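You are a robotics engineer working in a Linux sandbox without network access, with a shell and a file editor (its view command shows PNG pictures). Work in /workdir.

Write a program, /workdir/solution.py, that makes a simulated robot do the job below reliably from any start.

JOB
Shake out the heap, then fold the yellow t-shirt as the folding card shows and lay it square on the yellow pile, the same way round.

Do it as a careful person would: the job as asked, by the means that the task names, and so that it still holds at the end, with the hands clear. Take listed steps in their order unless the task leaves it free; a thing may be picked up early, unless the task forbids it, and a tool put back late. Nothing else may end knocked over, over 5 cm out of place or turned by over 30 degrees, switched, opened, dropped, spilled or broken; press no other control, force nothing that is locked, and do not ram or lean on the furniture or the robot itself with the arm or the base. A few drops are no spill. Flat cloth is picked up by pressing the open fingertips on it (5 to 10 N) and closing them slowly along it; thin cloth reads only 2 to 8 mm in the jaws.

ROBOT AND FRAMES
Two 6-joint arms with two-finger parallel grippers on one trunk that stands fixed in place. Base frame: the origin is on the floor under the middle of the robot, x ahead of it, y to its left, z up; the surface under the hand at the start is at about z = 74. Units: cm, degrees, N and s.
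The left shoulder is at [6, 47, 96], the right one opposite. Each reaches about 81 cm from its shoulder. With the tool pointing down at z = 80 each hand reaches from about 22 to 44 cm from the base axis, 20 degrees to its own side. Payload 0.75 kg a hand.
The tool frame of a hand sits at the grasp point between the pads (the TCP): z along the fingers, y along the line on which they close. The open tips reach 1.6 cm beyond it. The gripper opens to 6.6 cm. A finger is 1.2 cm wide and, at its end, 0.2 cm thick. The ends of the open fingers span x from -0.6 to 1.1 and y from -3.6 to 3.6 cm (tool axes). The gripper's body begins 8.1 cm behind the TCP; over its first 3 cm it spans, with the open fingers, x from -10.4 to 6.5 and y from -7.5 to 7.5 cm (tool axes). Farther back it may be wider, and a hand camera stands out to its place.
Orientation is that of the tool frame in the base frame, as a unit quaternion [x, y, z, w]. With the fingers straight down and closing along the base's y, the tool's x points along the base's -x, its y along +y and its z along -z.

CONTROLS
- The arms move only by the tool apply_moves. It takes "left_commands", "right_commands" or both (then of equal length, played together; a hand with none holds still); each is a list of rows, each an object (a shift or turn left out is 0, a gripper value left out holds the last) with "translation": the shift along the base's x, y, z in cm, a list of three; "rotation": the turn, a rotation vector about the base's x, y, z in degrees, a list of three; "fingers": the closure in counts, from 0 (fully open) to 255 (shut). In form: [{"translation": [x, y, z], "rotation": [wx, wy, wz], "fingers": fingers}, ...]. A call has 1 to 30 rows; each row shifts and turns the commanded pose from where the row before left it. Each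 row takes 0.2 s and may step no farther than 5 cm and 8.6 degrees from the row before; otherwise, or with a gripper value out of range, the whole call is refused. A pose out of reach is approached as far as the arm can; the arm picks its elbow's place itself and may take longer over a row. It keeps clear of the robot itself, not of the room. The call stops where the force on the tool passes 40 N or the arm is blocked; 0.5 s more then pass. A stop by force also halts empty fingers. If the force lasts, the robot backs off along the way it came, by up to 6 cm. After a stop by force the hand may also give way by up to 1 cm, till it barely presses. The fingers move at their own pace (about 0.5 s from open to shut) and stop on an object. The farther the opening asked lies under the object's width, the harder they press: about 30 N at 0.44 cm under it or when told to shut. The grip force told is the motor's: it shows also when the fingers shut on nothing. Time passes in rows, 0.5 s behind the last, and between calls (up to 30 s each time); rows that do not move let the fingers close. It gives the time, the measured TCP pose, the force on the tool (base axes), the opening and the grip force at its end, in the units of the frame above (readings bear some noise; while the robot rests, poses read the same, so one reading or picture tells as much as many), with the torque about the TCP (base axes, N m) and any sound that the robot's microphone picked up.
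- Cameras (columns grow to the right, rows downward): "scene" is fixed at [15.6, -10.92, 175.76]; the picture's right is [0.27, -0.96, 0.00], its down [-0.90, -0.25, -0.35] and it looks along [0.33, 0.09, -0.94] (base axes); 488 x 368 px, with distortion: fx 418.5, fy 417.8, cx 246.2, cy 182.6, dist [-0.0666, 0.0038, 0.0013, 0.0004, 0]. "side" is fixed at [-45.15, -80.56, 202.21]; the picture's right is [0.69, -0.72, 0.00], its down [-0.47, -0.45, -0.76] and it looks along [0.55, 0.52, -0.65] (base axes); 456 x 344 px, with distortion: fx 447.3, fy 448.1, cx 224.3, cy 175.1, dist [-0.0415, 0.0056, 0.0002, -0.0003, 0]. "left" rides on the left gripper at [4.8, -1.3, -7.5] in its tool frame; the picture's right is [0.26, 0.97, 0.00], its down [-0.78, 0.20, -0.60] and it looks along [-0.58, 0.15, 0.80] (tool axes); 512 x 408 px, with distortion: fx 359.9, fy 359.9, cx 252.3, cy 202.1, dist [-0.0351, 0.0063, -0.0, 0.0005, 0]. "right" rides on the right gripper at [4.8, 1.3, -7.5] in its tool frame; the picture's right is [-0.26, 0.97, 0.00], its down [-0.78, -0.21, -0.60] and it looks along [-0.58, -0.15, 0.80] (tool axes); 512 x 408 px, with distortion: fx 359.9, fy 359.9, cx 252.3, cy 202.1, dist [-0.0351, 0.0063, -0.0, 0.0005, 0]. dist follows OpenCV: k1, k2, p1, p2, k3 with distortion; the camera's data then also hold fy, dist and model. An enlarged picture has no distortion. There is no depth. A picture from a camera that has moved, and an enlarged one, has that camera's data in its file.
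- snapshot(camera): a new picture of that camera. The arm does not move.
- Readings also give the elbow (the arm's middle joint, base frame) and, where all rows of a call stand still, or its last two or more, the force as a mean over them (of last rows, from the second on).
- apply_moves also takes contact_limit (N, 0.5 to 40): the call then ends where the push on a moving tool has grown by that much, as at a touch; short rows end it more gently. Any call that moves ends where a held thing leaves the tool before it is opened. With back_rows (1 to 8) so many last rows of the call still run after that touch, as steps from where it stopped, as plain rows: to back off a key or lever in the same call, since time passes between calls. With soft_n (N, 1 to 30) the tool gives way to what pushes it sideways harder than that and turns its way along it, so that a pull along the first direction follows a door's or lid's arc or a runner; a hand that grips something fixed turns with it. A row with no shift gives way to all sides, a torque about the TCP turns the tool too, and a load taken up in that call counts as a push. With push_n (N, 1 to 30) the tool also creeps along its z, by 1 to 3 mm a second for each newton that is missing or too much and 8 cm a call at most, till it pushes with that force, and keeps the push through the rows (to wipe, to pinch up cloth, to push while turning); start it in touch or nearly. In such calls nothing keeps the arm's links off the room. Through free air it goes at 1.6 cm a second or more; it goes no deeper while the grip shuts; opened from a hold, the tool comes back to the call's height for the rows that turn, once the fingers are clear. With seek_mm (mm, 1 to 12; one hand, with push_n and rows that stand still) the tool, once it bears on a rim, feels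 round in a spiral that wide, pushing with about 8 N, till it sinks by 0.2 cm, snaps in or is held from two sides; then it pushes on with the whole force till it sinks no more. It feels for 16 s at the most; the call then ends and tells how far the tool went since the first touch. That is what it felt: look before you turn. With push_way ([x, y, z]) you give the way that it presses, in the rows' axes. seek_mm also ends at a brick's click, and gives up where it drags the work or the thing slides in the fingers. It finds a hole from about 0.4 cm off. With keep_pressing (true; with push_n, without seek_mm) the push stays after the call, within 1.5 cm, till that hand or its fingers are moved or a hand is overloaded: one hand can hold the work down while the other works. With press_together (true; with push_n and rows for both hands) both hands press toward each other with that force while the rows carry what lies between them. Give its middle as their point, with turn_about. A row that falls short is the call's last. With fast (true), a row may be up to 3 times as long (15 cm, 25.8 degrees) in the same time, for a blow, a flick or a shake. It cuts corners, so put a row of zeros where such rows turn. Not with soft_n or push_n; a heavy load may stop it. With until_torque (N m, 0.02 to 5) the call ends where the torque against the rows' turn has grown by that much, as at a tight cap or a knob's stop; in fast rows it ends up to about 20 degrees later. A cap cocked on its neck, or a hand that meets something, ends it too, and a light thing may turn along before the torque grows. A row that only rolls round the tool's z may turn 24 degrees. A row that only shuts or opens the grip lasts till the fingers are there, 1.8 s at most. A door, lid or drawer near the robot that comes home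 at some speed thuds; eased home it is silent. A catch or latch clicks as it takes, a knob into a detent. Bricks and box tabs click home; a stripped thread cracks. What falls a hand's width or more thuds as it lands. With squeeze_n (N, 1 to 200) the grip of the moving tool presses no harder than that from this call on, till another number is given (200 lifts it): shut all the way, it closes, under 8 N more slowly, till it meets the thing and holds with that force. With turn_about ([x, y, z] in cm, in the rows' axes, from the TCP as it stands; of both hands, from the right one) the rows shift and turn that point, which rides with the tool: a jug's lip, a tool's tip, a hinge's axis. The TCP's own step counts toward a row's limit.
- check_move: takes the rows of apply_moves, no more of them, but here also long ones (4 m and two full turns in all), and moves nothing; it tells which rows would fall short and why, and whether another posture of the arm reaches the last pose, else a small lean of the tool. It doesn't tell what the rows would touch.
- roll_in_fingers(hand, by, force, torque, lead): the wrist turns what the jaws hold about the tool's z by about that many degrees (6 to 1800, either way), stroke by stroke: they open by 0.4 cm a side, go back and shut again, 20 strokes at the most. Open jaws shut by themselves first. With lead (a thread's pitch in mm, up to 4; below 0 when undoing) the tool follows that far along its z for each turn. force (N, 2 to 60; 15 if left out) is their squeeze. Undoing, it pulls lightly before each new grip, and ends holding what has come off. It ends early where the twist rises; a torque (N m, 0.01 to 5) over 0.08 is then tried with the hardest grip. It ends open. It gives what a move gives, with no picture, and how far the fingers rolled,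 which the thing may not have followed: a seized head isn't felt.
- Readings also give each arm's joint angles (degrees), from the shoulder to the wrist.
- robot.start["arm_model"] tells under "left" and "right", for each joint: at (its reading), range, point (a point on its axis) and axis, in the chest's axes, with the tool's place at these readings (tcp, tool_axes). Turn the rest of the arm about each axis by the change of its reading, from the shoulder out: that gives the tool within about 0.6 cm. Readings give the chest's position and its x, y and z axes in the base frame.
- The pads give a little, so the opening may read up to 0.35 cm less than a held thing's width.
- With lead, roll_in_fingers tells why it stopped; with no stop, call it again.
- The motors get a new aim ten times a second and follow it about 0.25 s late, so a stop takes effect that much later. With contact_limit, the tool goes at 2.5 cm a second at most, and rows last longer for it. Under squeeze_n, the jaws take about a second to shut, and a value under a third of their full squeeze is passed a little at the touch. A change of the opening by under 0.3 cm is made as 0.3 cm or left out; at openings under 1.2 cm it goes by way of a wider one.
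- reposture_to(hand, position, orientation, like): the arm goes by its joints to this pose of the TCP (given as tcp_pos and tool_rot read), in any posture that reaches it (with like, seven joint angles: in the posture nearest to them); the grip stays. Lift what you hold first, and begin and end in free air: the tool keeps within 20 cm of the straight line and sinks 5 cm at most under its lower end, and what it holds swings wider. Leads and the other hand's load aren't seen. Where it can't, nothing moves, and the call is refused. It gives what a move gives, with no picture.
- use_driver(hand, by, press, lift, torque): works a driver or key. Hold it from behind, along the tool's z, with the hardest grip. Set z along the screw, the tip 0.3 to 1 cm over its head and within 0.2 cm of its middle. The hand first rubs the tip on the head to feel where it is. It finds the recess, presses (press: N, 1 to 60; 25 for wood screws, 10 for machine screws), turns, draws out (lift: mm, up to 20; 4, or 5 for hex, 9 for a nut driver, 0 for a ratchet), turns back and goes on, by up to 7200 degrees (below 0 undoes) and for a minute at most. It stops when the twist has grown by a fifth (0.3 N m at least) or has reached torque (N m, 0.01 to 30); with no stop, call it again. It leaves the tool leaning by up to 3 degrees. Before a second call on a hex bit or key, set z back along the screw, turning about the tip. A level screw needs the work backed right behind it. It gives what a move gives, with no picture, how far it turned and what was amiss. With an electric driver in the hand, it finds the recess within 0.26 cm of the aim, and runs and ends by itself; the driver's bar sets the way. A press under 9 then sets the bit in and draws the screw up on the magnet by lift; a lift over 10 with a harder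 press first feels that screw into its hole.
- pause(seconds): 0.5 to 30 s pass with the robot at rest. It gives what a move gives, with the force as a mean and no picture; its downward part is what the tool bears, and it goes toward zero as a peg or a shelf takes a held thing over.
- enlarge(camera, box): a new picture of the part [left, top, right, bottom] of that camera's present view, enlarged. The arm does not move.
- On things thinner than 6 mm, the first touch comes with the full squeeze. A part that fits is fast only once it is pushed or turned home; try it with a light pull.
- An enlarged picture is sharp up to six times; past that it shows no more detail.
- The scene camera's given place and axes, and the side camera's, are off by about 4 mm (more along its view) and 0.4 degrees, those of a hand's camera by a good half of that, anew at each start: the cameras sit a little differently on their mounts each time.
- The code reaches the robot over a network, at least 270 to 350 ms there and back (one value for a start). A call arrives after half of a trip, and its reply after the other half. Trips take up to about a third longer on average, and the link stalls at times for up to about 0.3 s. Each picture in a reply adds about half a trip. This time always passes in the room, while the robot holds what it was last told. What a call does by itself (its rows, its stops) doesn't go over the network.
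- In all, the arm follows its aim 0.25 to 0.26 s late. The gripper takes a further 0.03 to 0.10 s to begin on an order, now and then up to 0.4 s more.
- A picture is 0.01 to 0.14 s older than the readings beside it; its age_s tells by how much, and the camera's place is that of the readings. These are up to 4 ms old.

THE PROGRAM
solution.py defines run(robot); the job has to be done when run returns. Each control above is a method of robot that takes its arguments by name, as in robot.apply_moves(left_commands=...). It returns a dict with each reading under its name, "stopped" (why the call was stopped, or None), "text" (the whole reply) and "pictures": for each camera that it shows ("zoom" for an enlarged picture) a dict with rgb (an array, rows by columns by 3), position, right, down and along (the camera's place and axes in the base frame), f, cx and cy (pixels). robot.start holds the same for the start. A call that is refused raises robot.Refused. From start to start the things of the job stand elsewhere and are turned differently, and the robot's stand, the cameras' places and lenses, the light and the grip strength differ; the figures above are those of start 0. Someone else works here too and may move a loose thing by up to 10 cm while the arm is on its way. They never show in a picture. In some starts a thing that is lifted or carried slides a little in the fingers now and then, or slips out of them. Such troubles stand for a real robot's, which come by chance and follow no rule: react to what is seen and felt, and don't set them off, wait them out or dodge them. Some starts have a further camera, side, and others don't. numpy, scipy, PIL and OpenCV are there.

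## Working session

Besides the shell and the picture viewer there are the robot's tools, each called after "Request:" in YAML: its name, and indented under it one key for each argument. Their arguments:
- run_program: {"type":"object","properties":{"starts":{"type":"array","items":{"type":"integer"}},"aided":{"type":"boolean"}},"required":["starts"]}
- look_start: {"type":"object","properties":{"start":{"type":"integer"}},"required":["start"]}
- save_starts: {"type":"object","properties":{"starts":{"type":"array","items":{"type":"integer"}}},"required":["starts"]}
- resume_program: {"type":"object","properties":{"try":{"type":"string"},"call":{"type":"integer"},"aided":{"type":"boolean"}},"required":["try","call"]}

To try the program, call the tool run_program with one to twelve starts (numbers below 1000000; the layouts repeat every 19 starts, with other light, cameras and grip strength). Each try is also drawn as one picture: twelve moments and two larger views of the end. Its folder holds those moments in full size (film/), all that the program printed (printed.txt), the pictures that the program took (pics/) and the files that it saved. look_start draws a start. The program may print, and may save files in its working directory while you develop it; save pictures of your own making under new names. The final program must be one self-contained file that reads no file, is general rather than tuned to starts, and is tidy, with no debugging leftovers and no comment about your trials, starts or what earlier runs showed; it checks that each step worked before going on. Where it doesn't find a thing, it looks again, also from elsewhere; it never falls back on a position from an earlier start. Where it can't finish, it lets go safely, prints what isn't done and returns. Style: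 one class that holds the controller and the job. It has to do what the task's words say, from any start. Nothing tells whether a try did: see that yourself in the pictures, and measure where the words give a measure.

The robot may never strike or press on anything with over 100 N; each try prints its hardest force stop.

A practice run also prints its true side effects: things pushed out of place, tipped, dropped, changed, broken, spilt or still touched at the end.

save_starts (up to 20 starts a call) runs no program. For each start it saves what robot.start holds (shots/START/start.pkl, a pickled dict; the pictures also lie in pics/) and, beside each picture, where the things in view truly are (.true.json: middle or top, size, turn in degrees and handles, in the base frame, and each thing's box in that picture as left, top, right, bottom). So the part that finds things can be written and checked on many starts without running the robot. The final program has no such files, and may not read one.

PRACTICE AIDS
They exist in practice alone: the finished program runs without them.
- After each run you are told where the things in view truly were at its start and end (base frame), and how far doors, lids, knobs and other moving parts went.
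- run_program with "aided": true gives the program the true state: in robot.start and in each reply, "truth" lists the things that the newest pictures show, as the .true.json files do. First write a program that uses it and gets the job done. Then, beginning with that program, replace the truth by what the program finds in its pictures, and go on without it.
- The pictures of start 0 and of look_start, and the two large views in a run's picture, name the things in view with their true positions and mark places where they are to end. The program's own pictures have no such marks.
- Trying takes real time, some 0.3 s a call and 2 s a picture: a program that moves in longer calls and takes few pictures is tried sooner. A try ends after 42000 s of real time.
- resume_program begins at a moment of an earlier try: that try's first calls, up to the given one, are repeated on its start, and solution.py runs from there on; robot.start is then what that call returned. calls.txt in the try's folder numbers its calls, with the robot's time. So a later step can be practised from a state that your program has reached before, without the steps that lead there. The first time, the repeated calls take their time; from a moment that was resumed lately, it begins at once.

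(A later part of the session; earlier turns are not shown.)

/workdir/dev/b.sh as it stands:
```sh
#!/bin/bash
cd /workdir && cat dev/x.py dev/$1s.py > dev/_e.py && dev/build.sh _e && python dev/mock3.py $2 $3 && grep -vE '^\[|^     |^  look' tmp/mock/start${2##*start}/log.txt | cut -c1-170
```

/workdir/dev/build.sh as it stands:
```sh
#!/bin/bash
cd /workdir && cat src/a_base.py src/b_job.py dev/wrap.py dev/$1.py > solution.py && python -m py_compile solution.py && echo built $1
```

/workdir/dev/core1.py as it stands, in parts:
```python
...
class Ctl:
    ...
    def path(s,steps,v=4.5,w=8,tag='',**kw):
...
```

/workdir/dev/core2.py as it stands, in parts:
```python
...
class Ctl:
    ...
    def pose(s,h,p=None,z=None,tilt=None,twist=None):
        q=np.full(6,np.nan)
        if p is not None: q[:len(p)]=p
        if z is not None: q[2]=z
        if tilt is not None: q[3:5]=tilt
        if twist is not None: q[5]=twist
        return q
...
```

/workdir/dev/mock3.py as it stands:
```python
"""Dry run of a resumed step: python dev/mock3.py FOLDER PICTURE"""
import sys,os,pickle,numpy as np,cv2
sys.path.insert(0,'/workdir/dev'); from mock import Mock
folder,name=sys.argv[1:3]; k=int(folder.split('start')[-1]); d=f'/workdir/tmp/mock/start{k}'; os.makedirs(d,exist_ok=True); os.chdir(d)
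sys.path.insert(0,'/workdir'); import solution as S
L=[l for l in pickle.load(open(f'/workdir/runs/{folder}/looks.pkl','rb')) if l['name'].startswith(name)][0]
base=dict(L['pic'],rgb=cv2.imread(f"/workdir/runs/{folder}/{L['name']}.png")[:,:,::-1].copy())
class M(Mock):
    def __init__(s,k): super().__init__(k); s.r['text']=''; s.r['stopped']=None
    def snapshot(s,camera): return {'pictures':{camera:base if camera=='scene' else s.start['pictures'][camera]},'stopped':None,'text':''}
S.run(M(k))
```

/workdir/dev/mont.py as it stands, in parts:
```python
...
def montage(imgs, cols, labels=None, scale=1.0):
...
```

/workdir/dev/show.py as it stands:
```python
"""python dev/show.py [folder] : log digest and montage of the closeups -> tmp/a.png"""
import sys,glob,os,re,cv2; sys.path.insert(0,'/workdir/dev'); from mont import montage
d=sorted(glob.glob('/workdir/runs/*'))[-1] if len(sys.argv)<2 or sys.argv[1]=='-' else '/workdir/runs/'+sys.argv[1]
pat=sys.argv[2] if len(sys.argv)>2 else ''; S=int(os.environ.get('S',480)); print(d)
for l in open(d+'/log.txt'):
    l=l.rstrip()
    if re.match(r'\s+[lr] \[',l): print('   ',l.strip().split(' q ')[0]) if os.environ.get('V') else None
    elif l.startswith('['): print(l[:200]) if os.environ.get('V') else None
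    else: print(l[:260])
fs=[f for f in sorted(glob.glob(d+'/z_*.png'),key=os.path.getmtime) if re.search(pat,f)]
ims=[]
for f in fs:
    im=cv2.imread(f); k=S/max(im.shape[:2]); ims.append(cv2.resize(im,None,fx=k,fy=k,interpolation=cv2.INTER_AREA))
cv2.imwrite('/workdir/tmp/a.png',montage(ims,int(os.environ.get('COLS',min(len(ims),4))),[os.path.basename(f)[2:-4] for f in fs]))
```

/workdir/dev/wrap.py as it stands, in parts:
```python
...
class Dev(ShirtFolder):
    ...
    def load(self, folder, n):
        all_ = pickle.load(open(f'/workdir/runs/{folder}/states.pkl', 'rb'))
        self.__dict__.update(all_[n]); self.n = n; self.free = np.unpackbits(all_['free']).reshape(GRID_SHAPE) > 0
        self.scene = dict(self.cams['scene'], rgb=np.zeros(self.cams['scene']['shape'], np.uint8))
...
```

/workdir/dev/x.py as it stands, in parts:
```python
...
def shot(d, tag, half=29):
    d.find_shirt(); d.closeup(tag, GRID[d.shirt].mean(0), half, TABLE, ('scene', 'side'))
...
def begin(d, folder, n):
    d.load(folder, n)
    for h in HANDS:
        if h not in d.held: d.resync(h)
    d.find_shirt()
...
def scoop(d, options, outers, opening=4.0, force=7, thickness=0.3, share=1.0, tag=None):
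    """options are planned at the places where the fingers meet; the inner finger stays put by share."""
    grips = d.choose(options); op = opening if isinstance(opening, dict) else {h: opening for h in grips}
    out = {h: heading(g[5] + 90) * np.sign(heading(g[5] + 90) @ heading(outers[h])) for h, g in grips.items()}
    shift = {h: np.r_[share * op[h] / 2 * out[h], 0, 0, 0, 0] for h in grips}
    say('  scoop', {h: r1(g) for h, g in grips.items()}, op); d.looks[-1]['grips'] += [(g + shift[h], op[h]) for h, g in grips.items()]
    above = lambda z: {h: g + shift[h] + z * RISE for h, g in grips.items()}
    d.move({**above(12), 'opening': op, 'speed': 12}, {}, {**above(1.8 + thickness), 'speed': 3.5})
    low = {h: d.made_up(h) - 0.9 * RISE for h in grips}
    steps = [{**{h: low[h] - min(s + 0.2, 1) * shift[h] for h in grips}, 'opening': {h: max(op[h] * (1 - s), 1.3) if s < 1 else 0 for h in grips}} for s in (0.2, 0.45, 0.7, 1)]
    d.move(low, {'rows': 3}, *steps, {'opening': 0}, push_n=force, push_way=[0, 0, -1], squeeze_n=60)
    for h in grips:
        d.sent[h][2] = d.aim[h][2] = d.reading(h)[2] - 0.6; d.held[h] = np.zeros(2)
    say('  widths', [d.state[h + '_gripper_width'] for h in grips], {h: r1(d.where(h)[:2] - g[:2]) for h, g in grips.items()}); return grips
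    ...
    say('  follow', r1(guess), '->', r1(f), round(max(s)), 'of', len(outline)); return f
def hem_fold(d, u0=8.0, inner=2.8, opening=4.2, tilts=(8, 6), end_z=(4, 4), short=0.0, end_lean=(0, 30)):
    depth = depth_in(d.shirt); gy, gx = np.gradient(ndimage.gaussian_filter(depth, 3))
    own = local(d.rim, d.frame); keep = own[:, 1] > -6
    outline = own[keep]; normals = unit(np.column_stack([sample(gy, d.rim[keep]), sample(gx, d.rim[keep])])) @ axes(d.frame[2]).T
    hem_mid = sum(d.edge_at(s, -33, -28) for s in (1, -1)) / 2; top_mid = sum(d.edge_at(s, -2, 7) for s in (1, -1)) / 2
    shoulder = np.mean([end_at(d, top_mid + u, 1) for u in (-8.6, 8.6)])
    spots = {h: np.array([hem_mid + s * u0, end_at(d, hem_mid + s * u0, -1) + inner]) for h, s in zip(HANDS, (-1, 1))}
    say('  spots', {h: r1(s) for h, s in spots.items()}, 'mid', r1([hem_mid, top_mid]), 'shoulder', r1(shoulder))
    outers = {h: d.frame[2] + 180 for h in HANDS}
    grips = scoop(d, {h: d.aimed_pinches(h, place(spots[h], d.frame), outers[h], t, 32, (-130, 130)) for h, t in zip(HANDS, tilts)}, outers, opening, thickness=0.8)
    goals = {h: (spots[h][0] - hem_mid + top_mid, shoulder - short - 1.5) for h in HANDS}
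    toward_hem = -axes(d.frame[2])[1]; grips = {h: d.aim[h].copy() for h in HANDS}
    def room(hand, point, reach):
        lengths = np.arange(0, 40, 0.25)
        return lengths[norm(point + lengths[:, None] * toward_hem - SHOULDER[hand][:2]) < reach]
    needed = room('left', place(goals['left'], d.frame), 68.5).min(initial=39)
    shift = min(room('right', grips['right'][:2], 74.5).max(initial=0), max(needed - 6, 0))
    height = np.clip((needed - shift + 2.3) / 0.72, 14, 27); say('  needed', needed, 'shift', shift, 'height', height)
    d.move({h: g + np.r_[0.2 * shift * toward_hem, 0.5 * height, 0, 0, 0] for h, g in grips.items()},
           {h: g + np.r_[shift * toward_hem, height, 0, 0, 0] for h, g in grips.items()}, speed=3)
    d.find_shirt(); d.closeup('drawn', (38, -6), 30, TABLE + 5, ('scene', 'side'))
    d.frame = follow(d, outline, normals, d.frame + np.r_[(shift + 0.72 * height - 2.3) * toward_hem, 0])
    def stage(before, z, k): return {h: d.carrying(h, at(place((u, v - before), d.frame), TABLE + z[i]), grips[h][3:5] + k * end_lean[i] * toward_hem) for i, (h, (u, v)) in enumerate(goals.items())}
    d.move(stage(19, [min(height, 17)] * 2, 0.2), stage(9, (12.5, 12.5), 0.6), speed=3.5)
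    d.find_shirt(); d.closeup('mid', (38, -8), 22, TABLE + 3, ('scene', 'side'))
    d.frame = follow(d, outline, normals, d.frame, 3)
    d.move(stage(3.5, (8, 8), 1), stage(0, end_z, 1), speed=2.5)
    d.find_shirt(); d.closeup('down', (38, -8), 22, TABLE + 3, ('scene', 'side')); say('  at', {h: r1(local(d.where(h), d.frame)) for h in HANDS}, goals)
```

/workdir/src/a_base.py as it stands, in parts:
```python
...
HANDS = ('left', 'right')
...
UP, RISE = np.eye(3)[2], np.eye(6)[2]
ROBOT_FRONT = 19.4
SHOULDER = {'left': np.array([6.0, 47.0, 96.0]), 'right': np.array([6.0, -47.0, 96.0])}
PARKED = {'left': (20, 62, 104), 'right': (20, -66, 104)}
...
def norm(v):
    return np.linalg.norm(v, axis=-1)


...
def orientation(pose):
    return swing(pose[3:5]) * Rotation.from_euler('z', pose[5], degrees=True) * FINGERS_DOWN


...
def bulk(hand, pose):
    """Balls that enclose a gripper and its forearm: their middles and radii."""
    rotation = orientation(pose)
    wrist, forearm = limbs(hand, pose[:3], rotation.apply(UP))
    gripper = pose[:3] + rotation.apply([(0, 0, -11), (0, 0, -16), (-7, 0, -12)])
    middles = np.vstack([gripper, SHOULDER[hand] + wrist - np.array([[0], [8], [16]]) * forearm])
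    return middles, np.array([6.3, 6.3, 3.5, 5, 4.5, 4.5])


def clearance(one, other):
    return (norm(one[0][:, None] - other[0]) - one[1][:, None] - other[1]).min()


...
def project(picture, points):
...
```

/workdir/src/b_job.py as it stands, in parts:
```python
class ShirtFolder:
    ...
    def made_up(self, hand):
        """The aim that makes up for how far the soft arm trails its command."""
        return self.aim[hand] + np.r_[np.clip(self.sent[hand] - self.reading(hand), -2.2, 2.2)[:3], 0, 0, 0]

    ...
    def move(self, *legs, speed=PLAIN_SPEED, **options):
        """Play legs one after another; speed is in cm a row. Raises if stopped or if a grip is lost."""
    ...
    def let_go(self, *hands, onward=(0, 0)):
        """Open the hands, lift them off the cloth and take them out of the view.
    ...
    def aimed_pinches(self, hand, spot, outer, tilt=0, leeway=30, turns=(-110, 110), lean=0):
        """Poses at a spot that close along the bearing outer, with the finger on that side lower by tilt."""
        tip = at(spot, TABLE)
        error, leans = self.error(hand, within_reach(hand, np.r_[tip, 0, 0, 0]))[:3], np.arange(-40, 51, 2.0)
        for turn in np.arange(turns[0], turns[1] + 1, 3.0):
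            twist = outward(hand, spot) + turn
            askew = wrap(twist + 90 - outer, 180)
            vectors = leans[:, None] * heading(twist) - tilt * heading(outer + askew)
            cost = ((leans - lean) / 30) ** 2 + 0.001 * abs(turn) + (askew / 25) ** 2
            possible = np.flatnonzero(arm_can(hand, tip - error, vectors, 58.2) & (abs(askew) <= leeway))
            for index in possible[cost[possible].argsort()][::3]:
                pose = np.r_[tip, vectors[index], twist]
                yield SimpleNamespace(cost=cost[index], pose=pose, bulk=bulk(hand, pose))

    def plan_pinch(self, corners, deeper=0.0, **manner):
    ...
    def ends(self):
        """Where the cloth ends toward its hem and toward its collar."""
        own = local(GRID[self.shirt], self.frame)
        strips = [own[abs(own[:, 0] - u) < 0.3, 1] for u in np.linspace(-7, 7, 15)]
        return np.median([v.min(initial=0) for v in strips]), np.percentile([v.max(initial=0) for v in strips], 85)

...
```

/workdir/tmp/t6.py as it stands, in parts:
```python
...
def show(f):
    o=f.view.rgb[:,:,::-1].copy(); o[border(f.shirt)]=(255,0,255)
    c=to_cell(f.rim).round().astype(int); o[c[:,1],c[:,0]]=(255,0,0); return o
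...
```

Request:
resume_program:
  try: "023_start3"
  call: 113
  aided: true

```text
start 3: the program ran to its end; ended at 232 s after 4 calls; force stops 0; side effects: club tee is still touched; picture: runs/024_start3/film.png
truly, at the start (base frame, cm): yellow t-shirt middle [44.9, -8.4, 77.5], its own corners (two of the hem, then the upper outer ends) [[47.4, -14.4, 74.1], [42.6, -9.3, 74.1], [45.9, 2.2, 74.1], [48.7, -5.9, 74.1]], the middle of its top edge [47.1, -6.7, 81.6], 17% lying open; folded yellow t-shirt middle [40.7, 22.7, 77.1], turned -85.0 degrees; folded yellow t-shirt middle [41.9, 23.5, 75.0], turned -87.0 degrees
truly, at the end (base frame, cm): yellow t-shirt middle [41.6, -5.5, 76.5], its own corners (two of the hem, then the upper outer ends) [[35.5, 13.6, 79.4], [43.5, 15.3, 87.4], [39.9, -15.1, 76.1], [46.1, -17.6, 74.5]], the middle of its top edge [43.1, -25.4, 74.3], 43% lying open; folded yellow t-shirt middle [40.7, 22.7, 77.1], turned -85.0 degrees; folded yellow t-shirt middle [41.9, 23.5, 75.0], turned -87.0 degrees; folding card middle [78.1, 23.3, 88.5], turned -100.0 degrees
truly, parts that move: brown carton left bottom flap turns from 90 (shut) to 0 (open) degrees: 0 at the start, 0 to 0 on the way, 0 at the end; brown carton front bottom flap turns from 90 (shut) to 0 (open) degrees: 0 at the start, 0 to 0 on the way, 0 at the end; brown carton left wall turns from 90 (shut) to 0 (open) degrees: 2 at the start, 2 to 2 on the way, 2 at the end; brown carton left top flap turns from 90 (shut) to 0 (open) degrees: 0 at the start, 0 to 0 on the way, 0 at the end; brown carton back bottom flap turns from 90 (shut) to 0 (open) degrees: 0 at the start, 0 to 0 on the way, 0 at the end
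```

```bash
cd /workdir && V=1 S=480 COLS=4 python dev/show.py
```

```text
/workdir/runs/024_start3
variant {}
  look v01_start 114 T [[33.8, 6.2, 75.0], [42.1, 7.2, 75.6], [35.9, -28.6, 76.2], [41.9, -31.6, 74.5]] neck [38.3, -39.1, 74.2] open 0.53 top 76.9 pile [39.6, 22.9, 1.5]
  spots {'left': [-8.3, -31.6], 'right': [7.7, -32.8]} mid [-0.3, 0.8] shoulder 11.0
  scoop {'left': [28.1, 3.8, 74.0, 21.9, -8.3, -180.9], 'right': [44.1, 5.0, 74.0, 27.4, 8.2, 28.8]} {'left': 4.2, 'right': 4.2}
[115] start 17r wall 10 t 226.5
    l [28.3, 6.2, 77.5, 20.7, -7.3, -180.0] err [0.1, 0.3, 0.9] F [0.8, -1.2, 0.5] w 4.22
    r [43.3, 6.0, 76.5, 29.5, 9.0, 28.6] err [0.0, -0.7, -0.1] F [1.5, 1.6, 0.2] w 4.15
[116] start 9r push wall 73 t 229.1
    l [28.1, 4.4, 76.6, 20.6, -7.0, -180.0] err [0.2, 0.9, 1.8] F [-0.3, 6.3, 4.6] w 0.0
    r [44.0, 5.9, 75.2, 29.8, 9.6, 29.1] err [-0.3, 0.3, -0.6] F [0.5, 1.3, 7.6] w 0.51
  widths [0.0, 0.51] {'left': [0.0, 0.6], 'right': [-0.1, 0.9]}
  needed 20.0 shift 11.25 height 15.347222222222223
[117] start 8r wall 156 t 231.6
    l [27.8, 14.6, 91.6, 20.2, -7.4, -180.4] err [-0.2, -0.1, 0.3] F [1.4, -3.0, 0.3] w 0.0
    r [44.6, 15.8, 88.0, 46.5, 37.5, 27.9] err [0.2, -1.1, -1.9] F [-1.0, -3.9, 0.3] w 0.44
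!! FAILED the shirt slipped from the left hand
== end call 117 wall 156 t 231.6Traceback (most recent call last):
  File "/workdir/dev/show.py", line 14, in <module>
    cv2.imwrite('/workdir/tmp/a.png',montage(ims,int(os.environ.get('COLS',min(len(ims),4))),[os.path.basename(f)[2:-4] for f in fs]))
                                     ~~~~~~~^^^^^^^^^^^^^^^^^^^^^^^^^^^^^^^^^^^^^^^^^^^^^^^^^^^^^^^^^^^^^^^^^^^^^^^^^^^^^^^^^^^^^^^^^
  File "/workdir/dev/mont.py", line 3, in montage
    h=max(i.shape[0] for i in imgs); w=max(i.shape[1] for i in imgs)
ValueError: max() iterable argument is empty
```

```bash
cd /workdir && ls runs/024_start3/film runs/024_start3/pics; grep -A2 -E "^\[11[56]\]" runs/024_start3/log.txt | cut -c1-260
```

```text
runs/024_start3/film:
00_203s.png
01_203s.png
02_215s.png
03_215s.png
04_215s.png
05_221s.png
06_221s.png
07_222s.png
08_222s.png
09_222s.png
10_232s.png
11_232s.png

runs/024_start3/pics:
146_scene.json
146_scene.png
147_scene.json
147_scene.png
[115] start 17r wall 10 t 226.5  
     l [28.3, 6.2, 77.5, 20.7, -7.3, -180.0] err [0.1, 0.3, 0.9] F [0.8, -1.2, 0.5] w 4.22 q [68, 31, 0, 104, -34, 33, -85]
     r [43.3, 6.0, 76.5, 29.5, 9.0, 28.6] err [0.0, -0.7, -0.1] F [1.5, 1.6, 0.2] w 4.15 q [62, 60, 0, 51, -31, 46, 51]
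[116] start 9r push wall 73 t 229.1  
     l [28.1, 4.4, 76.6, 20.6, -7.0, -180.0] err [0.2, 0.9, 1.8] F [-0.3, 6.3, 4.6] w 0.0 q [70, 35, 0, 100, -33, 35, -85]
     r [44.0, 5.9, 75.2, 29.8, 9.6, 29.1] err [-0.3, 0.3, -0.6] F [0.5, 1.3, 7.6] w 0.51 q [62, 62, 0, 51, -32, 44, 51]
```

View /workdir/runs/024_start3/film.png

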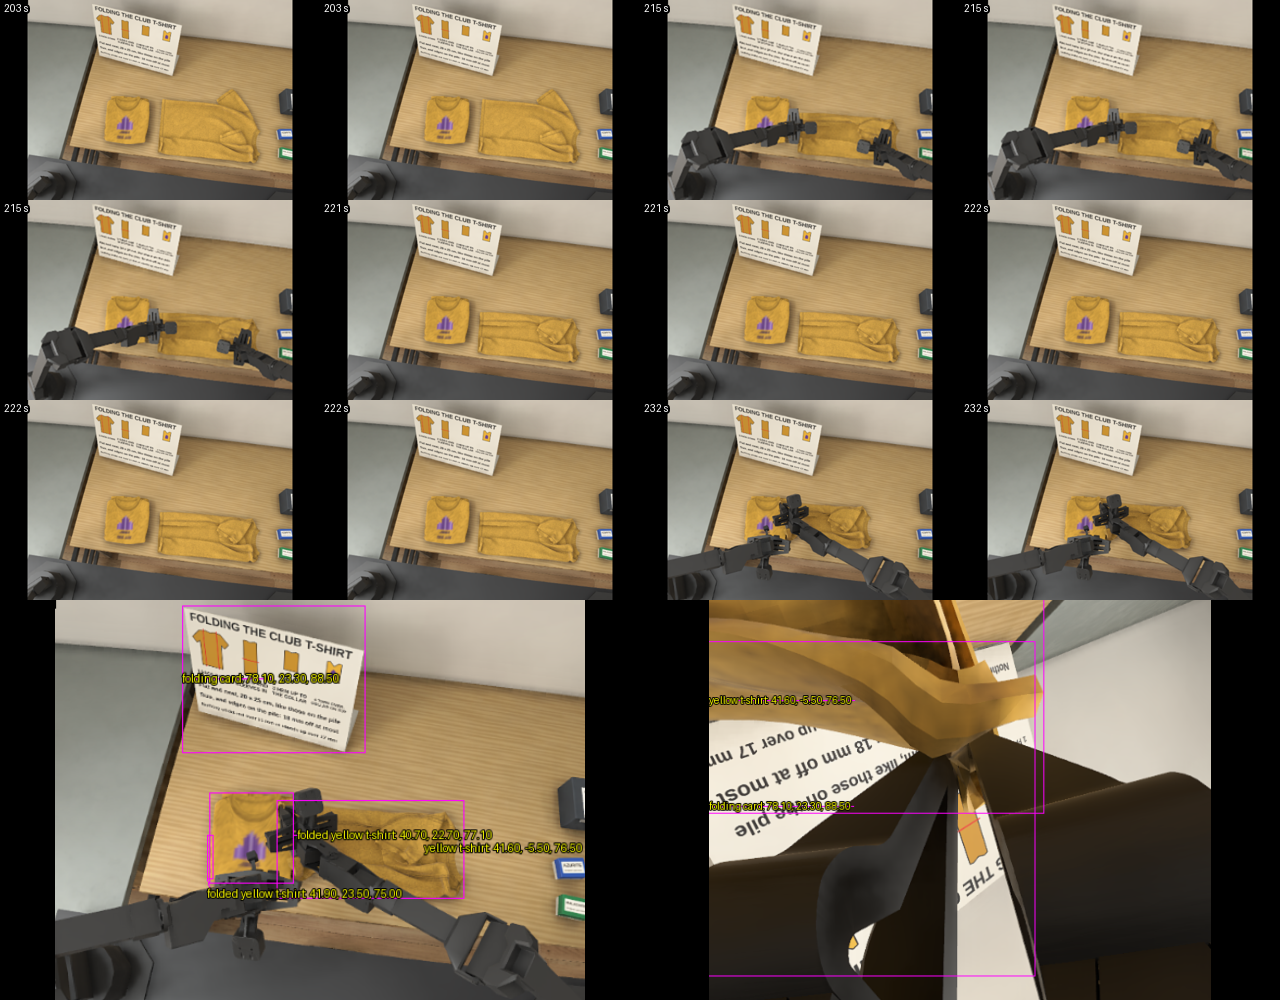

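```bash
cd /workdir && python - <<'EOF'
s=open('dev/x.py').read()
s=s.replace("low = {h: d.made_up(h) - 0.9 * RISE for h in grips}","low = {h: d.made_up(h) - 2.0 * RISE for h in grips}").replace("d.move(low, {'rows': 3}, *steps","d.move(low, {'rows': 6}, *steps")
open('dev/x.py','w').write(s)
s=open('dev/show.py').read()
s=s.replace("cv2.imwrite('/workdir/tmp/a.png'","if ims: cv2.imwrite('/workdir/tmp/a.png'")
open('dev/show.py','w').write(s)
EOF
dev/b.sh e5 023_start3 v03 | tail -1
```

```text
== end call 133 wall 2 t 21.3
```

Request:
resume_program:
  try: "023_start3"
  call: 113
  aided: true

```text
start 3: the program ran to its end; ended at 228 s after 3 calls; force stops 1, the hardest at 44 N; side effects: club tee is still touched; picture: runs/025_start3/film.png
truly, at the start (base frame, cm): yellow t-shirt middle [44.9, -8.4, 77.5], its own corners (two of the hem, then the upper outer ends) [[47.4, -14.4, 74.1], [42.6, -9.3, 74.1], [45.9, 2.2, 74.1], [48.7, -5.9, 74.1]], the middle of its top edge [47.1, -6.7, 81.6], 17% lying open; folded yellow t-shirt middle [40.7, 22.7, 77.1], turned -85.0 degrees; folded yellow t-shirt middle [41.9, 23.5, 75.0], turned -87.0 degrees
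truly, at the end (base frame, cm): yellow t-shirt middle [38.2, -18.0, 74.8], its own corners (two of the hem, then the upper outer ends) [[33.9, 6.5, 75.0], [42.7, 7.6, 75.3], [36.0, -28.4, 76.2], [42.0, -31.5, 74.5]], the middle of its top edge [38.3, -38.9, 74.3], 53% lying open; folded yellow t-shirt middle [40.7, 22.7, 77.1], turned -85.0 degrees; folded yellow t-shirt middle [41.9, 23.5, 75.0], turned -87.0 degrees; folding card middle [78.1, 23.3, 88.5], turned -100.0 degrees
truly, parts that move: brown carton left bottom flap turns from 90 (shut) to 0 (open) degrees: 0 at the start, 0 to 0 on the way, 0 at the end; brown carton front bottom flap turns from 90 (shut) to 0 (open) degrees: 0 at the start, 0 to 0 on the way, 0 at the end; brown carton left wall turns from 90 (shut) to 0 (open) degrees: 2 at the start, 2 to 2 on the way, 2 at the end; brown carton left top flap turns from 90 (shut) to 0 (open) degrees: 0 at the start, 0 to 0 on the way, 0 at the end; brown carton back bottom flap turns from 90 (shut) to 0 (open) degrees: 0 at the start, 0 to 0 on the way, 0 at the end
```

```bash
cd /workdir && V=1 S=480 COLS=4 python dev/show.py
```

```text
/workdir/runs/025_start3
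variant {}
  look v01_start 114 T [[33.8, 6.2, 75.0], [42.1, 7.2, 75.6], [35.9, -28.6, 76.2], [41.9, -31.6, 74.5]] neck [38.3, -39.1, 74.2] open 0.53 top 76.9 pile [39.6, 22.9, 1.5]
  spots {'left': [-8.3, -31.6], 'right': [7.7, -32.8]} mid [-0.3, 0.8] shoulder 11.0
  scoop {'left': [28.1, 3.8, 74.0, 21.9, -8.3, -180.9], 'right': [44.1, 5.0, 74.0, 27.4, 8.2, 28.8]} {'left': 4.2, 'right': 4.2}
[115] start 17r wall 6 t 226.5
    l [28.3, 6.3, 77.5, 20.9, -7.4, -180.0] err [0.1, 0.4, 0.9] F [0.8, -1.3, 0.5] w 4.22
    r [43.2, 6.2, 76.7, 29.6, 9.2, 28.6] err [-0.0, -0.6, 0.1] F [1.5, 1.5, 0.1] w 4.15
[116] start 12r push wall 28 t 227.9 stopped in row 3 (left hand): the force on the tool passed its limit at 44 N (the readings are from after the stop) (hand on the robot's body); the commanded pose 
    l [28.4, 5.7, 76.9, 21.7, -8.8, -181.4] err [0.4, 2.2, 3.2] F [0.8, 4.3, 9.2] w 4.22
    r [43.7, 6.8, 75.2, 31.2, 11.2, 28.5] err [-0.8, 1.3, 0.7] F [1.9, 2.2, 2.4] w 4.15
!! EXPECT a move was stopped (stopped in row 3 (left hand): the force on the tool passed its limit at 44 N (the readings are from after the stop) (hand on the robot's body); the commanded pose is now the measured one)
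!! FAILED a move was stopped (stopped in row 3 (left hand): the force on the tool passed its limit at 44 N (the readings are from after the stop) (hand on the robot's body); the commanded pose is now the measured one)
== end call 116 wall 28 t 227.9
```

```bash
cd /workdir && python - <<'EOF'
import sys,cv2,glob; sys.path.insert(0,'dev'); from mont import montage
ims=[];lab=[]
for k in (0,3,4,9,11,12):
    for c in ('side',):
        f=f'shots/{k}/pics/000_{c}.png'
        im=cv2.imread(f)
        if im is not None: ims.append(cv2.resize(im,(620,470))); lab.append(str(k))
for k in (4,11): ims.append(cv2.resize(cv2.imread(f'shots/{k}/pics/000_scene.png'),(620,470))); lab.append(str(k))
cv2.imwrite('tmp/a.png',montage(ims[:3]+ims[-3:],3,lab[:3]+lab[-3:])); print(lab)
EOF
```

```text
['0', '3', '4', '9', '11', '12', '4', '11']
```

View /workdir/tmp/a.png

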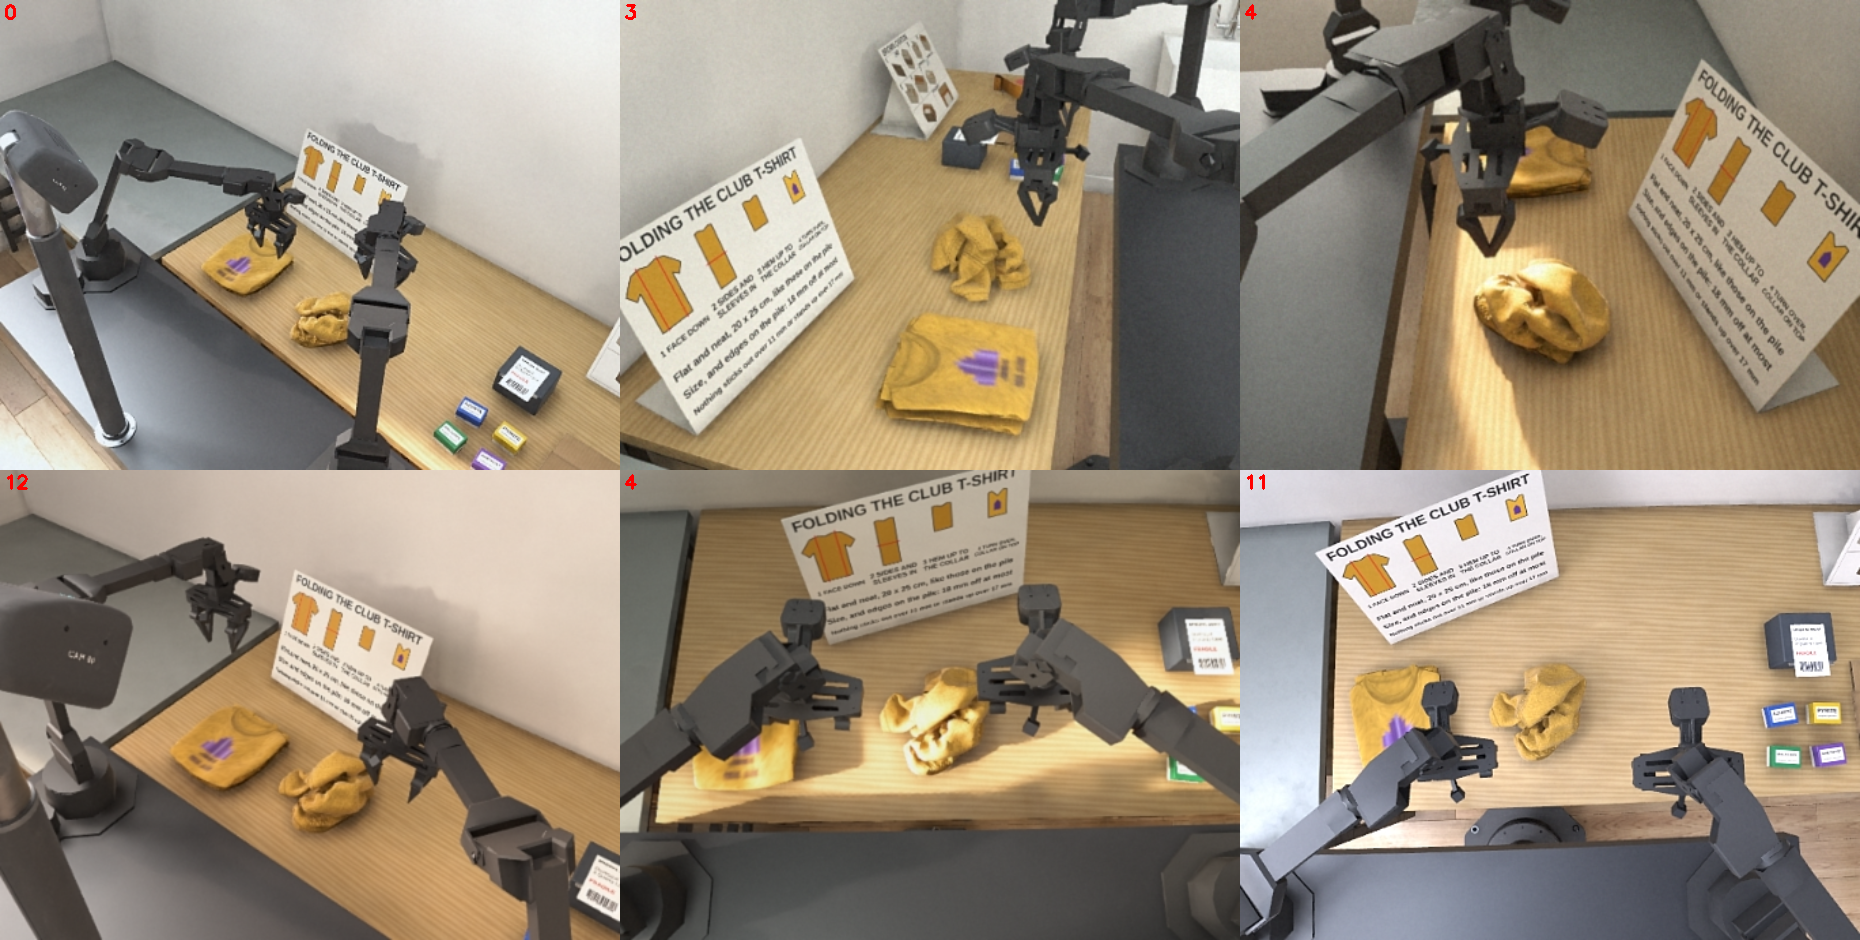

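```bash
cd /workdir && cat > tmp/deck.py <<'EOF'
import sys,cv2,pickle,numpy as np; sys.path.insert(0,'dev'); sys.path.insert(0,'.'); from mont import montage
import importlib.util; sp=importlib.util.spec_from_file_location('b','src/a_base.py'); S=importlib.util.module_from_spec(sp); sp.loader.exec_module(S)
ims=[];lab=[]
for k,c in ((0,'side'),(12,'side'),(3,'side'),(11,'scene'),(4,'scene'),(4,'side')):
    p=pickle.load(open(f'shots/{k}/start.pkl','rb'))['pictures'][c]; im=cv2.resize(p['rgb'][:,:,::-1],None,fx=1.4,fy=1.4)
    for (x,z),col in (((19.4,80),(0,0,255)),((19.4,83),(0,255,0)),((19.4,86),(255,0,0)),((17,83),(255,255,255))):
        for y in np.arange(-40,41,4.0):
            u=S.project(p,[x,y,z])*1.4; cv2.circle(im,(int(u[0]),int(u[1])),1,col,-1)
    ims.append(im); lab.append(f"{k} {c} {np.round(p['position'])}")
cv2.imwrite('tmp/a.png',montage(ims,3,lab))
EOF
python tmp/deck.py
```

```text
(no output)
```

View /workdir/tmp/a.png

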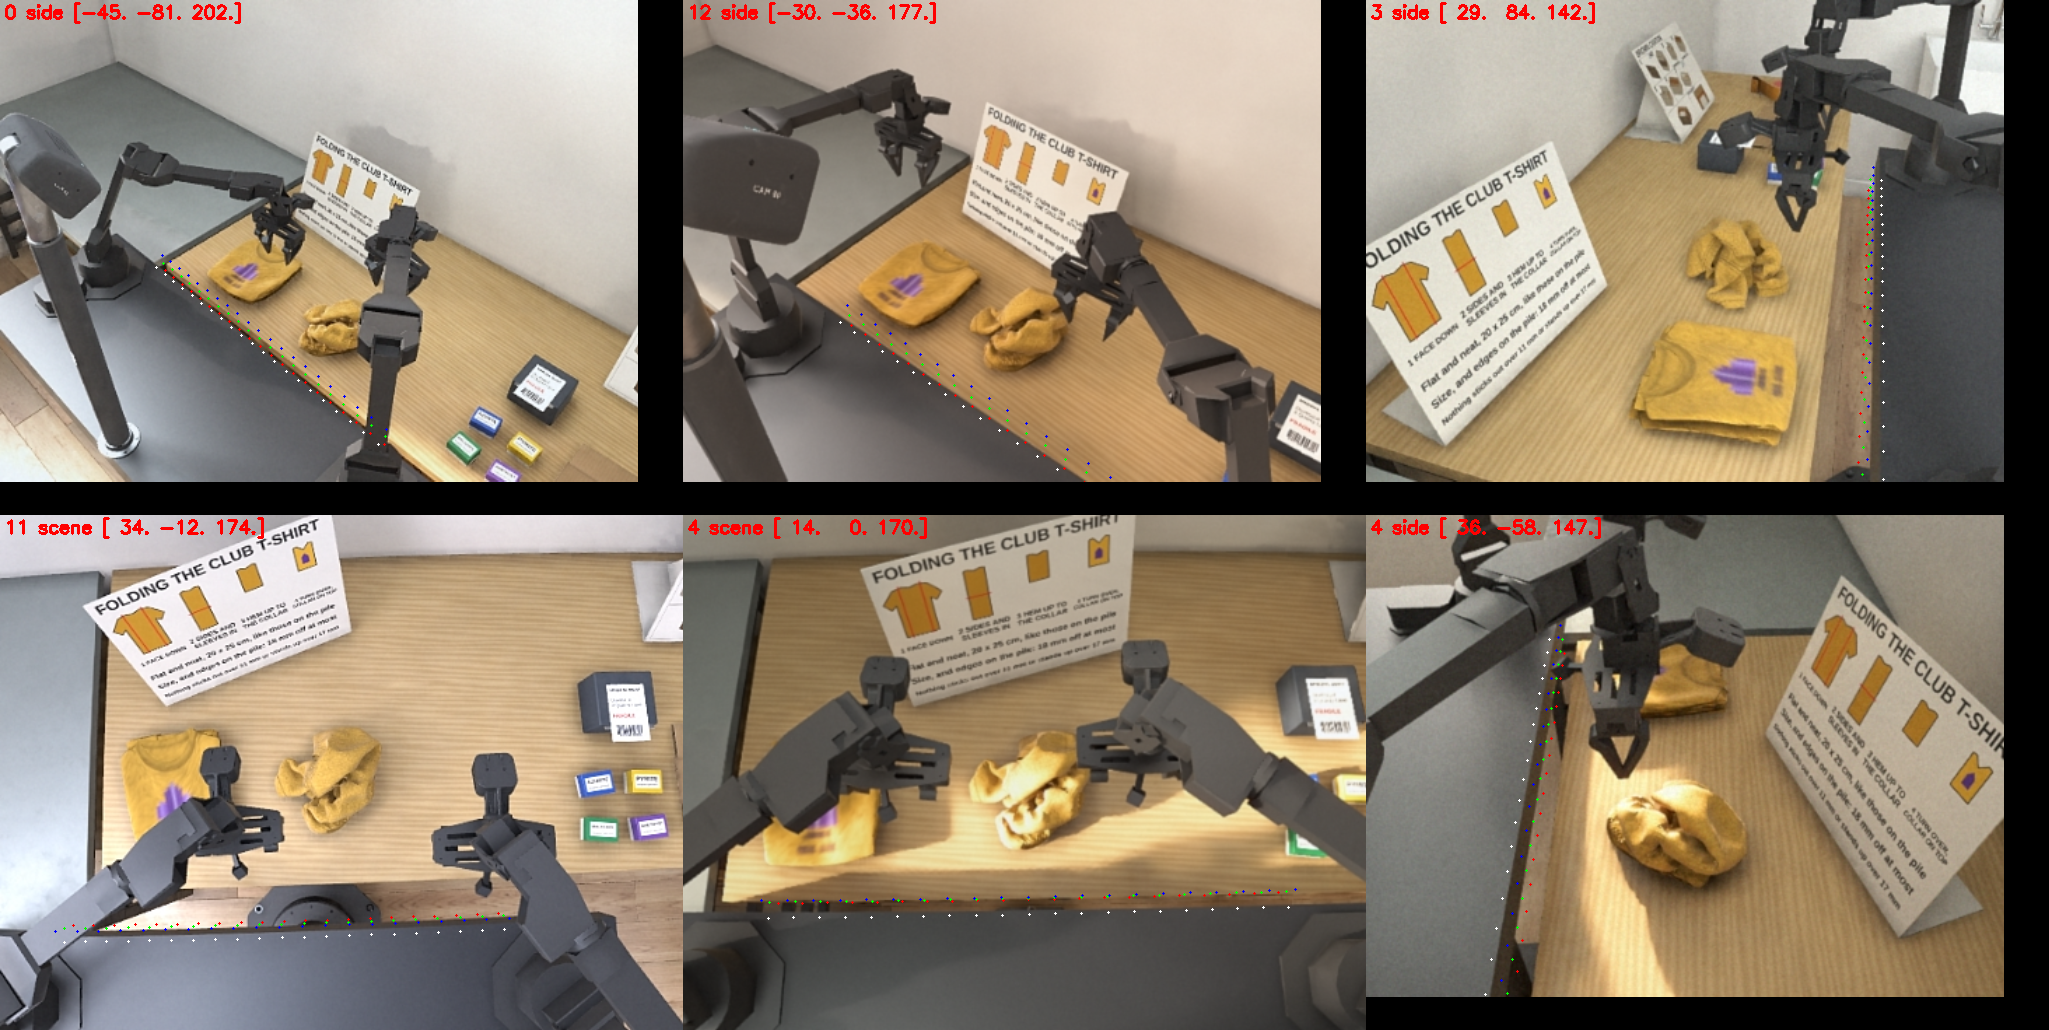

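```bash
cd /workdir && python - <<'EOF'
s=open('src/a_base.py').read()
s=s.replace("""def clearance(one, other):""",'''def off_deck(pose):
    """How far a gripper stays from the deck that carries the arms."""
    parts = pose[:3] + orientation(pose).apply([(-8, 0, -11.5), (5, 0, -9.5), (0, 5, -11.2), (0, -5, -11.2), (0, 0, -18)])
    return (norm(np.maximum(parts[:, ::2] - DECK_EDGE, 0)) - (3.2, 2, 3.2, 3.2, 5)).min()


def clearance(one, other):''').replace("ROBOT_FRONT = 19.4\n","ROBOT_FRONT, DECK_EDGE = 19.4, (18.0, 82.0)\n")
open('src/a_base.py','w').write(s)
s=open('src/b_job.py').read()
s=s.replace("""                pose = np.r_[tip, vectors[index], twist]
                yield SimpleNamespace(cost=cost[index], pose=pose, bulk=bulk(hand, pose))""","""                pose = np.r_[tip, vectors[index], twist]
                if off_deck(pose) > 1:
                    yield SimpleNamespace(cost=cost[index], pose=pose, bulk=bulk(hand, pose))""")
open('src/b_job.py','w').write(s)
s=open('dev/x.py').read()
s=s.replace("short=0.0, end_lean=(0, 30)):","short=0.0, end_lean=(0, 30), sides=(-1, 1), reach=68.5):").replace("for h, s in zip(HANDS, (-1, 1))}","for h, s in zip(HANDS, sides)}").replace("d.frame), 68.5)","d.frame), reach)")
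s=s.replace("d.made_up(h) - 2.0 * RISE","d.made_up(h) - 1.4 * RISE").replace("d.move(low, {'rows': 6}","d.move(low, {'rows': 4}")
open('dev/x.py','w').write(s)
EOF
cat > dev/e5s.py <<'EOF'
def main(d):
    begin(d, '023_start3', 113)
    hem_fold(d, sides=(1, -1), reach=72)
    d.let_go(*HANDS)
    shot(d, 'free', 20); d.ends()
EOF
dev/b.sh e5 023_start3 v03 | tail -12; grep clear tmp/mock/start3/log.txt
```

```text
built _e
variant {}
  spots {'left': [7.7, -32.8], 'right': [-8.3, -31.6]} mid [-0.3, 0.8] shoulder 11.0
  scoop {'left': [44.1, 5.0, 74.0, -4.1, -7.9, -0.8], 'right': [28.1, 3.8, 74.0, 2.3, -5.9, 2.5]} {'left': 4.2, 'right': 4.2}
  widths [0.3, 0.3] {'left': [-0.0, 0.0], 'right': [0.0, -0.1]}
  needed 24.0 shift 18.0 height 14.0
  follow [36.4, -2.0, -90.3] -> [35.6, -3.7, -87.3] 133 of 259
  follow [35.6, -3.7, -87.3] -> [35.6, -3.7, -87.3] 133 of 259
  at {'left': [8.9, 9.5], 'right': [-7.2, 9.6]} {'left': (np.float64(8.80549905055845), np.float64(9.498391419573283)), 'right': (np.float64(-7.194500949441552), np.float
  ends [-10.8, 36.2]
== end call 133 wall 1 t 17.5
      clear 8.3
      clear 1.0
      clear 3.8
```

```bash
cd /workdir && sed -i 's/(0, 0, -16), (-7, 0, -12)\])/(0, 0, -16), (-8, 0, -11.5)])/; s/np.array(\[6.3, 6.3, 3.5, 5/np.array([6.3, 6.3, 3.2, 5/' src/a_base.py && dev/b.sh e5 023_start3 v03 | grep -E "scoop|end"
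```

```text
  scoop {'left': [44.1, 5.0, 74.0, -0.5, -8.0, -3.8], 'right': [28.1, 3.8, 74.0, 8.3, -5.6, 2.5]} {'left': 4.2, 'right': 4.2}
  ends [-10.8, 36.2]
== end call 133 wall 1 t 17.5
```

Request:
resume_program:
  try: "023_start3"
  call: 113
  aided: true

```text
start 3: the program ran to its end; ended at 249 s after 20 calls; force stops 0; side effects: none; picture: runs/026_start3/film.png
truly, at the start (base frame, cm): yellow t-shirt middle [44.9, -8.4, 77.5], its own corners (two of the hem, then the upper outer ends) [[47.4, -14.4, 74.1], [42.6, -9.3, 74.1], [45.9, 2.2, 74.1], [48.7, -5.9, 74.1]], the middle of its top edge [47.1, -6.7, 81.6], 17% lying open; folded yellow t-shirt middle [40.7, 22.7, 77.1], turned -85.0 degrees; folded yellow t-shirt middle [41.9, 23.5, 75.0], turned -87.0 degrees
truly, at the end (base frame, cm): yellow t-shirt middle [36.1, -7.6, 75.2], its own corners (two of the hem, then the upper outer ends) [[31.7, -20.1, 74.6], [41.7, -21.4, 74.2], [33.6, -7.6, 75.8], [39.6, -10.7, 74.4]], the middle of its top edge [35.5, -17.9, 74.2], 28% lying open; amethyst box middle [33.5, -62.8, 75.7], turned -85.0 degrees; malachite box middle [33.5, -52.6, 75.7], turned -96.0 degrees; brown carton left bottom flap middle [35.0, -78.5, 74.8], turned to 0.0 degrees (shut 90.0, open 0.0); pyrite box middle [42.7, -62.8, 75.7], turned -93.0 degrees; brown carton front bottom flap middle [34.6, -82.0, 74.2], turned to 0.0 degrees (shut 90.0, open 0.0); azurite box middle [42.7, -52.6, 75.7], turned -83.0 degrees; brown carton left wall middle [43.0, -78.5, 74.8], turned to 2.0 degrees (shut 90.0, open 0.0); brown carton middle [43.0, -82.0, 74.2], turned -90.0 degrees; brown carton left top flap middle [51.0, -78.5, 74.8], turned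 to 0.0 degrees (shut 90.0, open 0.0); brown carton back bottom flap middle [34.6, -96.0, 75.1], turned to 0.0 degrees (shut 90.0, open 0.0)
truly, parts that move: brown carton left bottom flap turns from 90 (shut) to 0 (open) degrees: 0 at the start, 0 to 0 on the way, 0 at the end; brown carton front bottom flap turns from 90 (shut) to 0 (open) degrees: 0 at the start, 0 to 0 on the way, 0 at the end; brown carton left wall turns from 90 (shut) to 0 (open) degrees: 2 at the start, 2 to 2 on the way, 2 at the end; brown carton left top flap turns from 90 (shut) to 0 (open) degrees: 0 at the start, 0 to 0 on the way, 0 at the end; brown carton back bottom flap turns from 90 (shut) to 0 (open) degrees: 0 at the start, 0 to 0 on the way, 0 at the end
```

```bash
cd /workdir && V=1 S=480 COLS=4 python dev/show.py
```

```text
/workdir/runs/026_start3
variant {}
  look v01_start 114 T [[33.8, 6.2, 75.0], [42.1, 7.2, 75.6], [35.9, -28.6, 76.2], [41.9, -31.6, 74.5]] neck [38.3, -39.1, 74.2] open 0.53 top 76.9 pile [39.6, 22.9, 1.5]
  spots {'left': [7.7, -32.8], 'right': [-8.3, -31.6]} mid [-0.3, 0.8] shoulder 11.0
  scoop {'left': [44.1, 5.0, 74.0, -0.5, -8.0, -3.8], 'right': [28.1, 3.8, 74.0, 8.3, -5.6, 2.5]} {'left': 4.2, 'right': 4.2}
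[115] start 11r wall 4 t 225.5
    l [44.4, 7.7, 76.5, 0.1, -7.2, -2.3] err [0.2, 0.5, -0.1] F [1.1, -1.2, 0.4] w 4.22
    r [28.3, 4.9, 76.6, 10.5, -4.5, 2.2] err [0.2, -0.9, 0.0] F [0.7, -0.6, 0.2] w 4.15
[116] start 10r push wall 84 t 228.3
    l [44.2, 5.4, 73.9, -0.1, -7.5, -2.8] err [0.3, 0.9, -1.5] F [-3.1, 6.0, 6.1] w 0.61
    r [28.2, 4.5, 74.5, 10.2, -5.9, 2.2] err [0.2, -0.1, -0.6] F [2.0, 4.7, 7.8] w 0.48
  widths [0.61, 0.48] {'left': [0.0, 0.4], 'right': [0.1, 0.7]}
  needed 24.0 shift 18.0 height 14.0
[117] start 9r wall 163 t 231.2
    l [43.7, 22.4, 86.7, -1.2, -7.2, -3.0] err [-0.2, -0.0, -0.6] F [3.6, -2.6, -0.1] w 0.61
    r [28.6, 21.5, 87.2, 24.7, 41.7, 1.3] err [0.6, -1.2, -0.7] F [0.0, -2.7, 0.7] w 0.41
  look v02_start 118 T [[33.5, 22.8, 88.5], [42.5, 21.9, 89.4], [33.8, -7.1, 76.0], [39.6, -10.7, 74.5]] neck [35.5, -17.9, 74.3] open 0.47 top 89.6 pile [39.6, 22.9, 1.5]
  follow [36.4, -2.0, -90.3] -> [34.4, -6.7, -93.3] 231 of 260
[121] start 10r wall 322 t 235.9
    l [43.0, -6.9, 85.9, 12.0, -24.5, -2.8] err [-0.1, 0.8, -0.6] F [-3.8, 4.5, -1.1] w 0.34
    r [27.4, -7.7, 86.2, 9.2, 10.4, 2.1] err [0.2, -0.8, -0.3] F [1.3, 1.9, -1.1] w 0.41
  look v03_start 122 T [[32.6, -7.0, 87.3], [41.4, -6.9, 88.3], [33.8, -7.1, 76.0], [39.6, -10.7, 74.5]] neck [35.5, -17.9, 74.3] open 0.29 top 88.4 pile [39.6, 22.9, 1.5]
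  follow [34.4, -6.7, -93.3] -> [34.0, -7.0, -93.3] 73 of 260
[125] start 7r wall 444 t 239.9
    l [42.3, -16.0, 77.2, 21.0, -43.6, -1.9] err [0.1, 0.9, -0.8] F [-3.6, 5.2, 1.3] w 0.34
    r [26.4, -16.6, 78.7, 6.0, 18.3, 2.1] err [0.1, -0.5, 0.7] F [-0.1, 0.9, 1.2] w 0.41
  look v04_start 126 T [[32.3, -18.3, 79.5], [40.6, -15.7, 79.2], [33.6, -7.7, 75.8], [39.6, -10.7, 74.4]] neck [35.5, -17.9, 74.3] open 0.26 top 80.6 pile [39.6, 22.9, 1.5]
  at {'left': [8.8, 8.6], 'right': [-7.0, 10.1]} {'left': (np.float64(8.808636239495037), np.float64(9.498914284396047)), 'right': (np.float64(-7.191363760504962), np.float64(9.498914284396047))}
[129] start 6r wall 569 t 243.6
    l [42.4, -16.2, 82.8, 22.2, -45.5, -2.4] err [0.1, 0.7, -2.2] F [3.6, -4.6, -0.7] w 3.43
    r [26.2, -16.8, 84.9, 9.0, 23.1, 1.9] err [-0.0, -0.7, -0.1] F [1.1, 0.4, -0.6] w 3.5
[130] start 10r wall 585 t 246.7
    l [19.6, 61.3, 104.3, -0.1, -0.2, 47.8] err [-0.4, -0.6, 0.3] F [-1.6, -0.4, -1.4] w 3.43
    r [20.1, -65.9, 103.7, 0.1, -0.2, -54.2] err [0.2, 0.0, -0.3] F [-1.0, 1.6, -2.4] w 3.5
  look v05_start 131 T [[31.7, -20.1, 74.6], [41.7, -21.4, 74.2], [33.6, -7.6, 75.8], [39.6, -10.7, 74.4]] neck [35.5, -17.9, 74.2] open 0.28 top 77.8 pile [39.6, 22.9, 1.5]
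  ends [-10.3, 13.6]
== end call 133 wall 589 t 246.7
```

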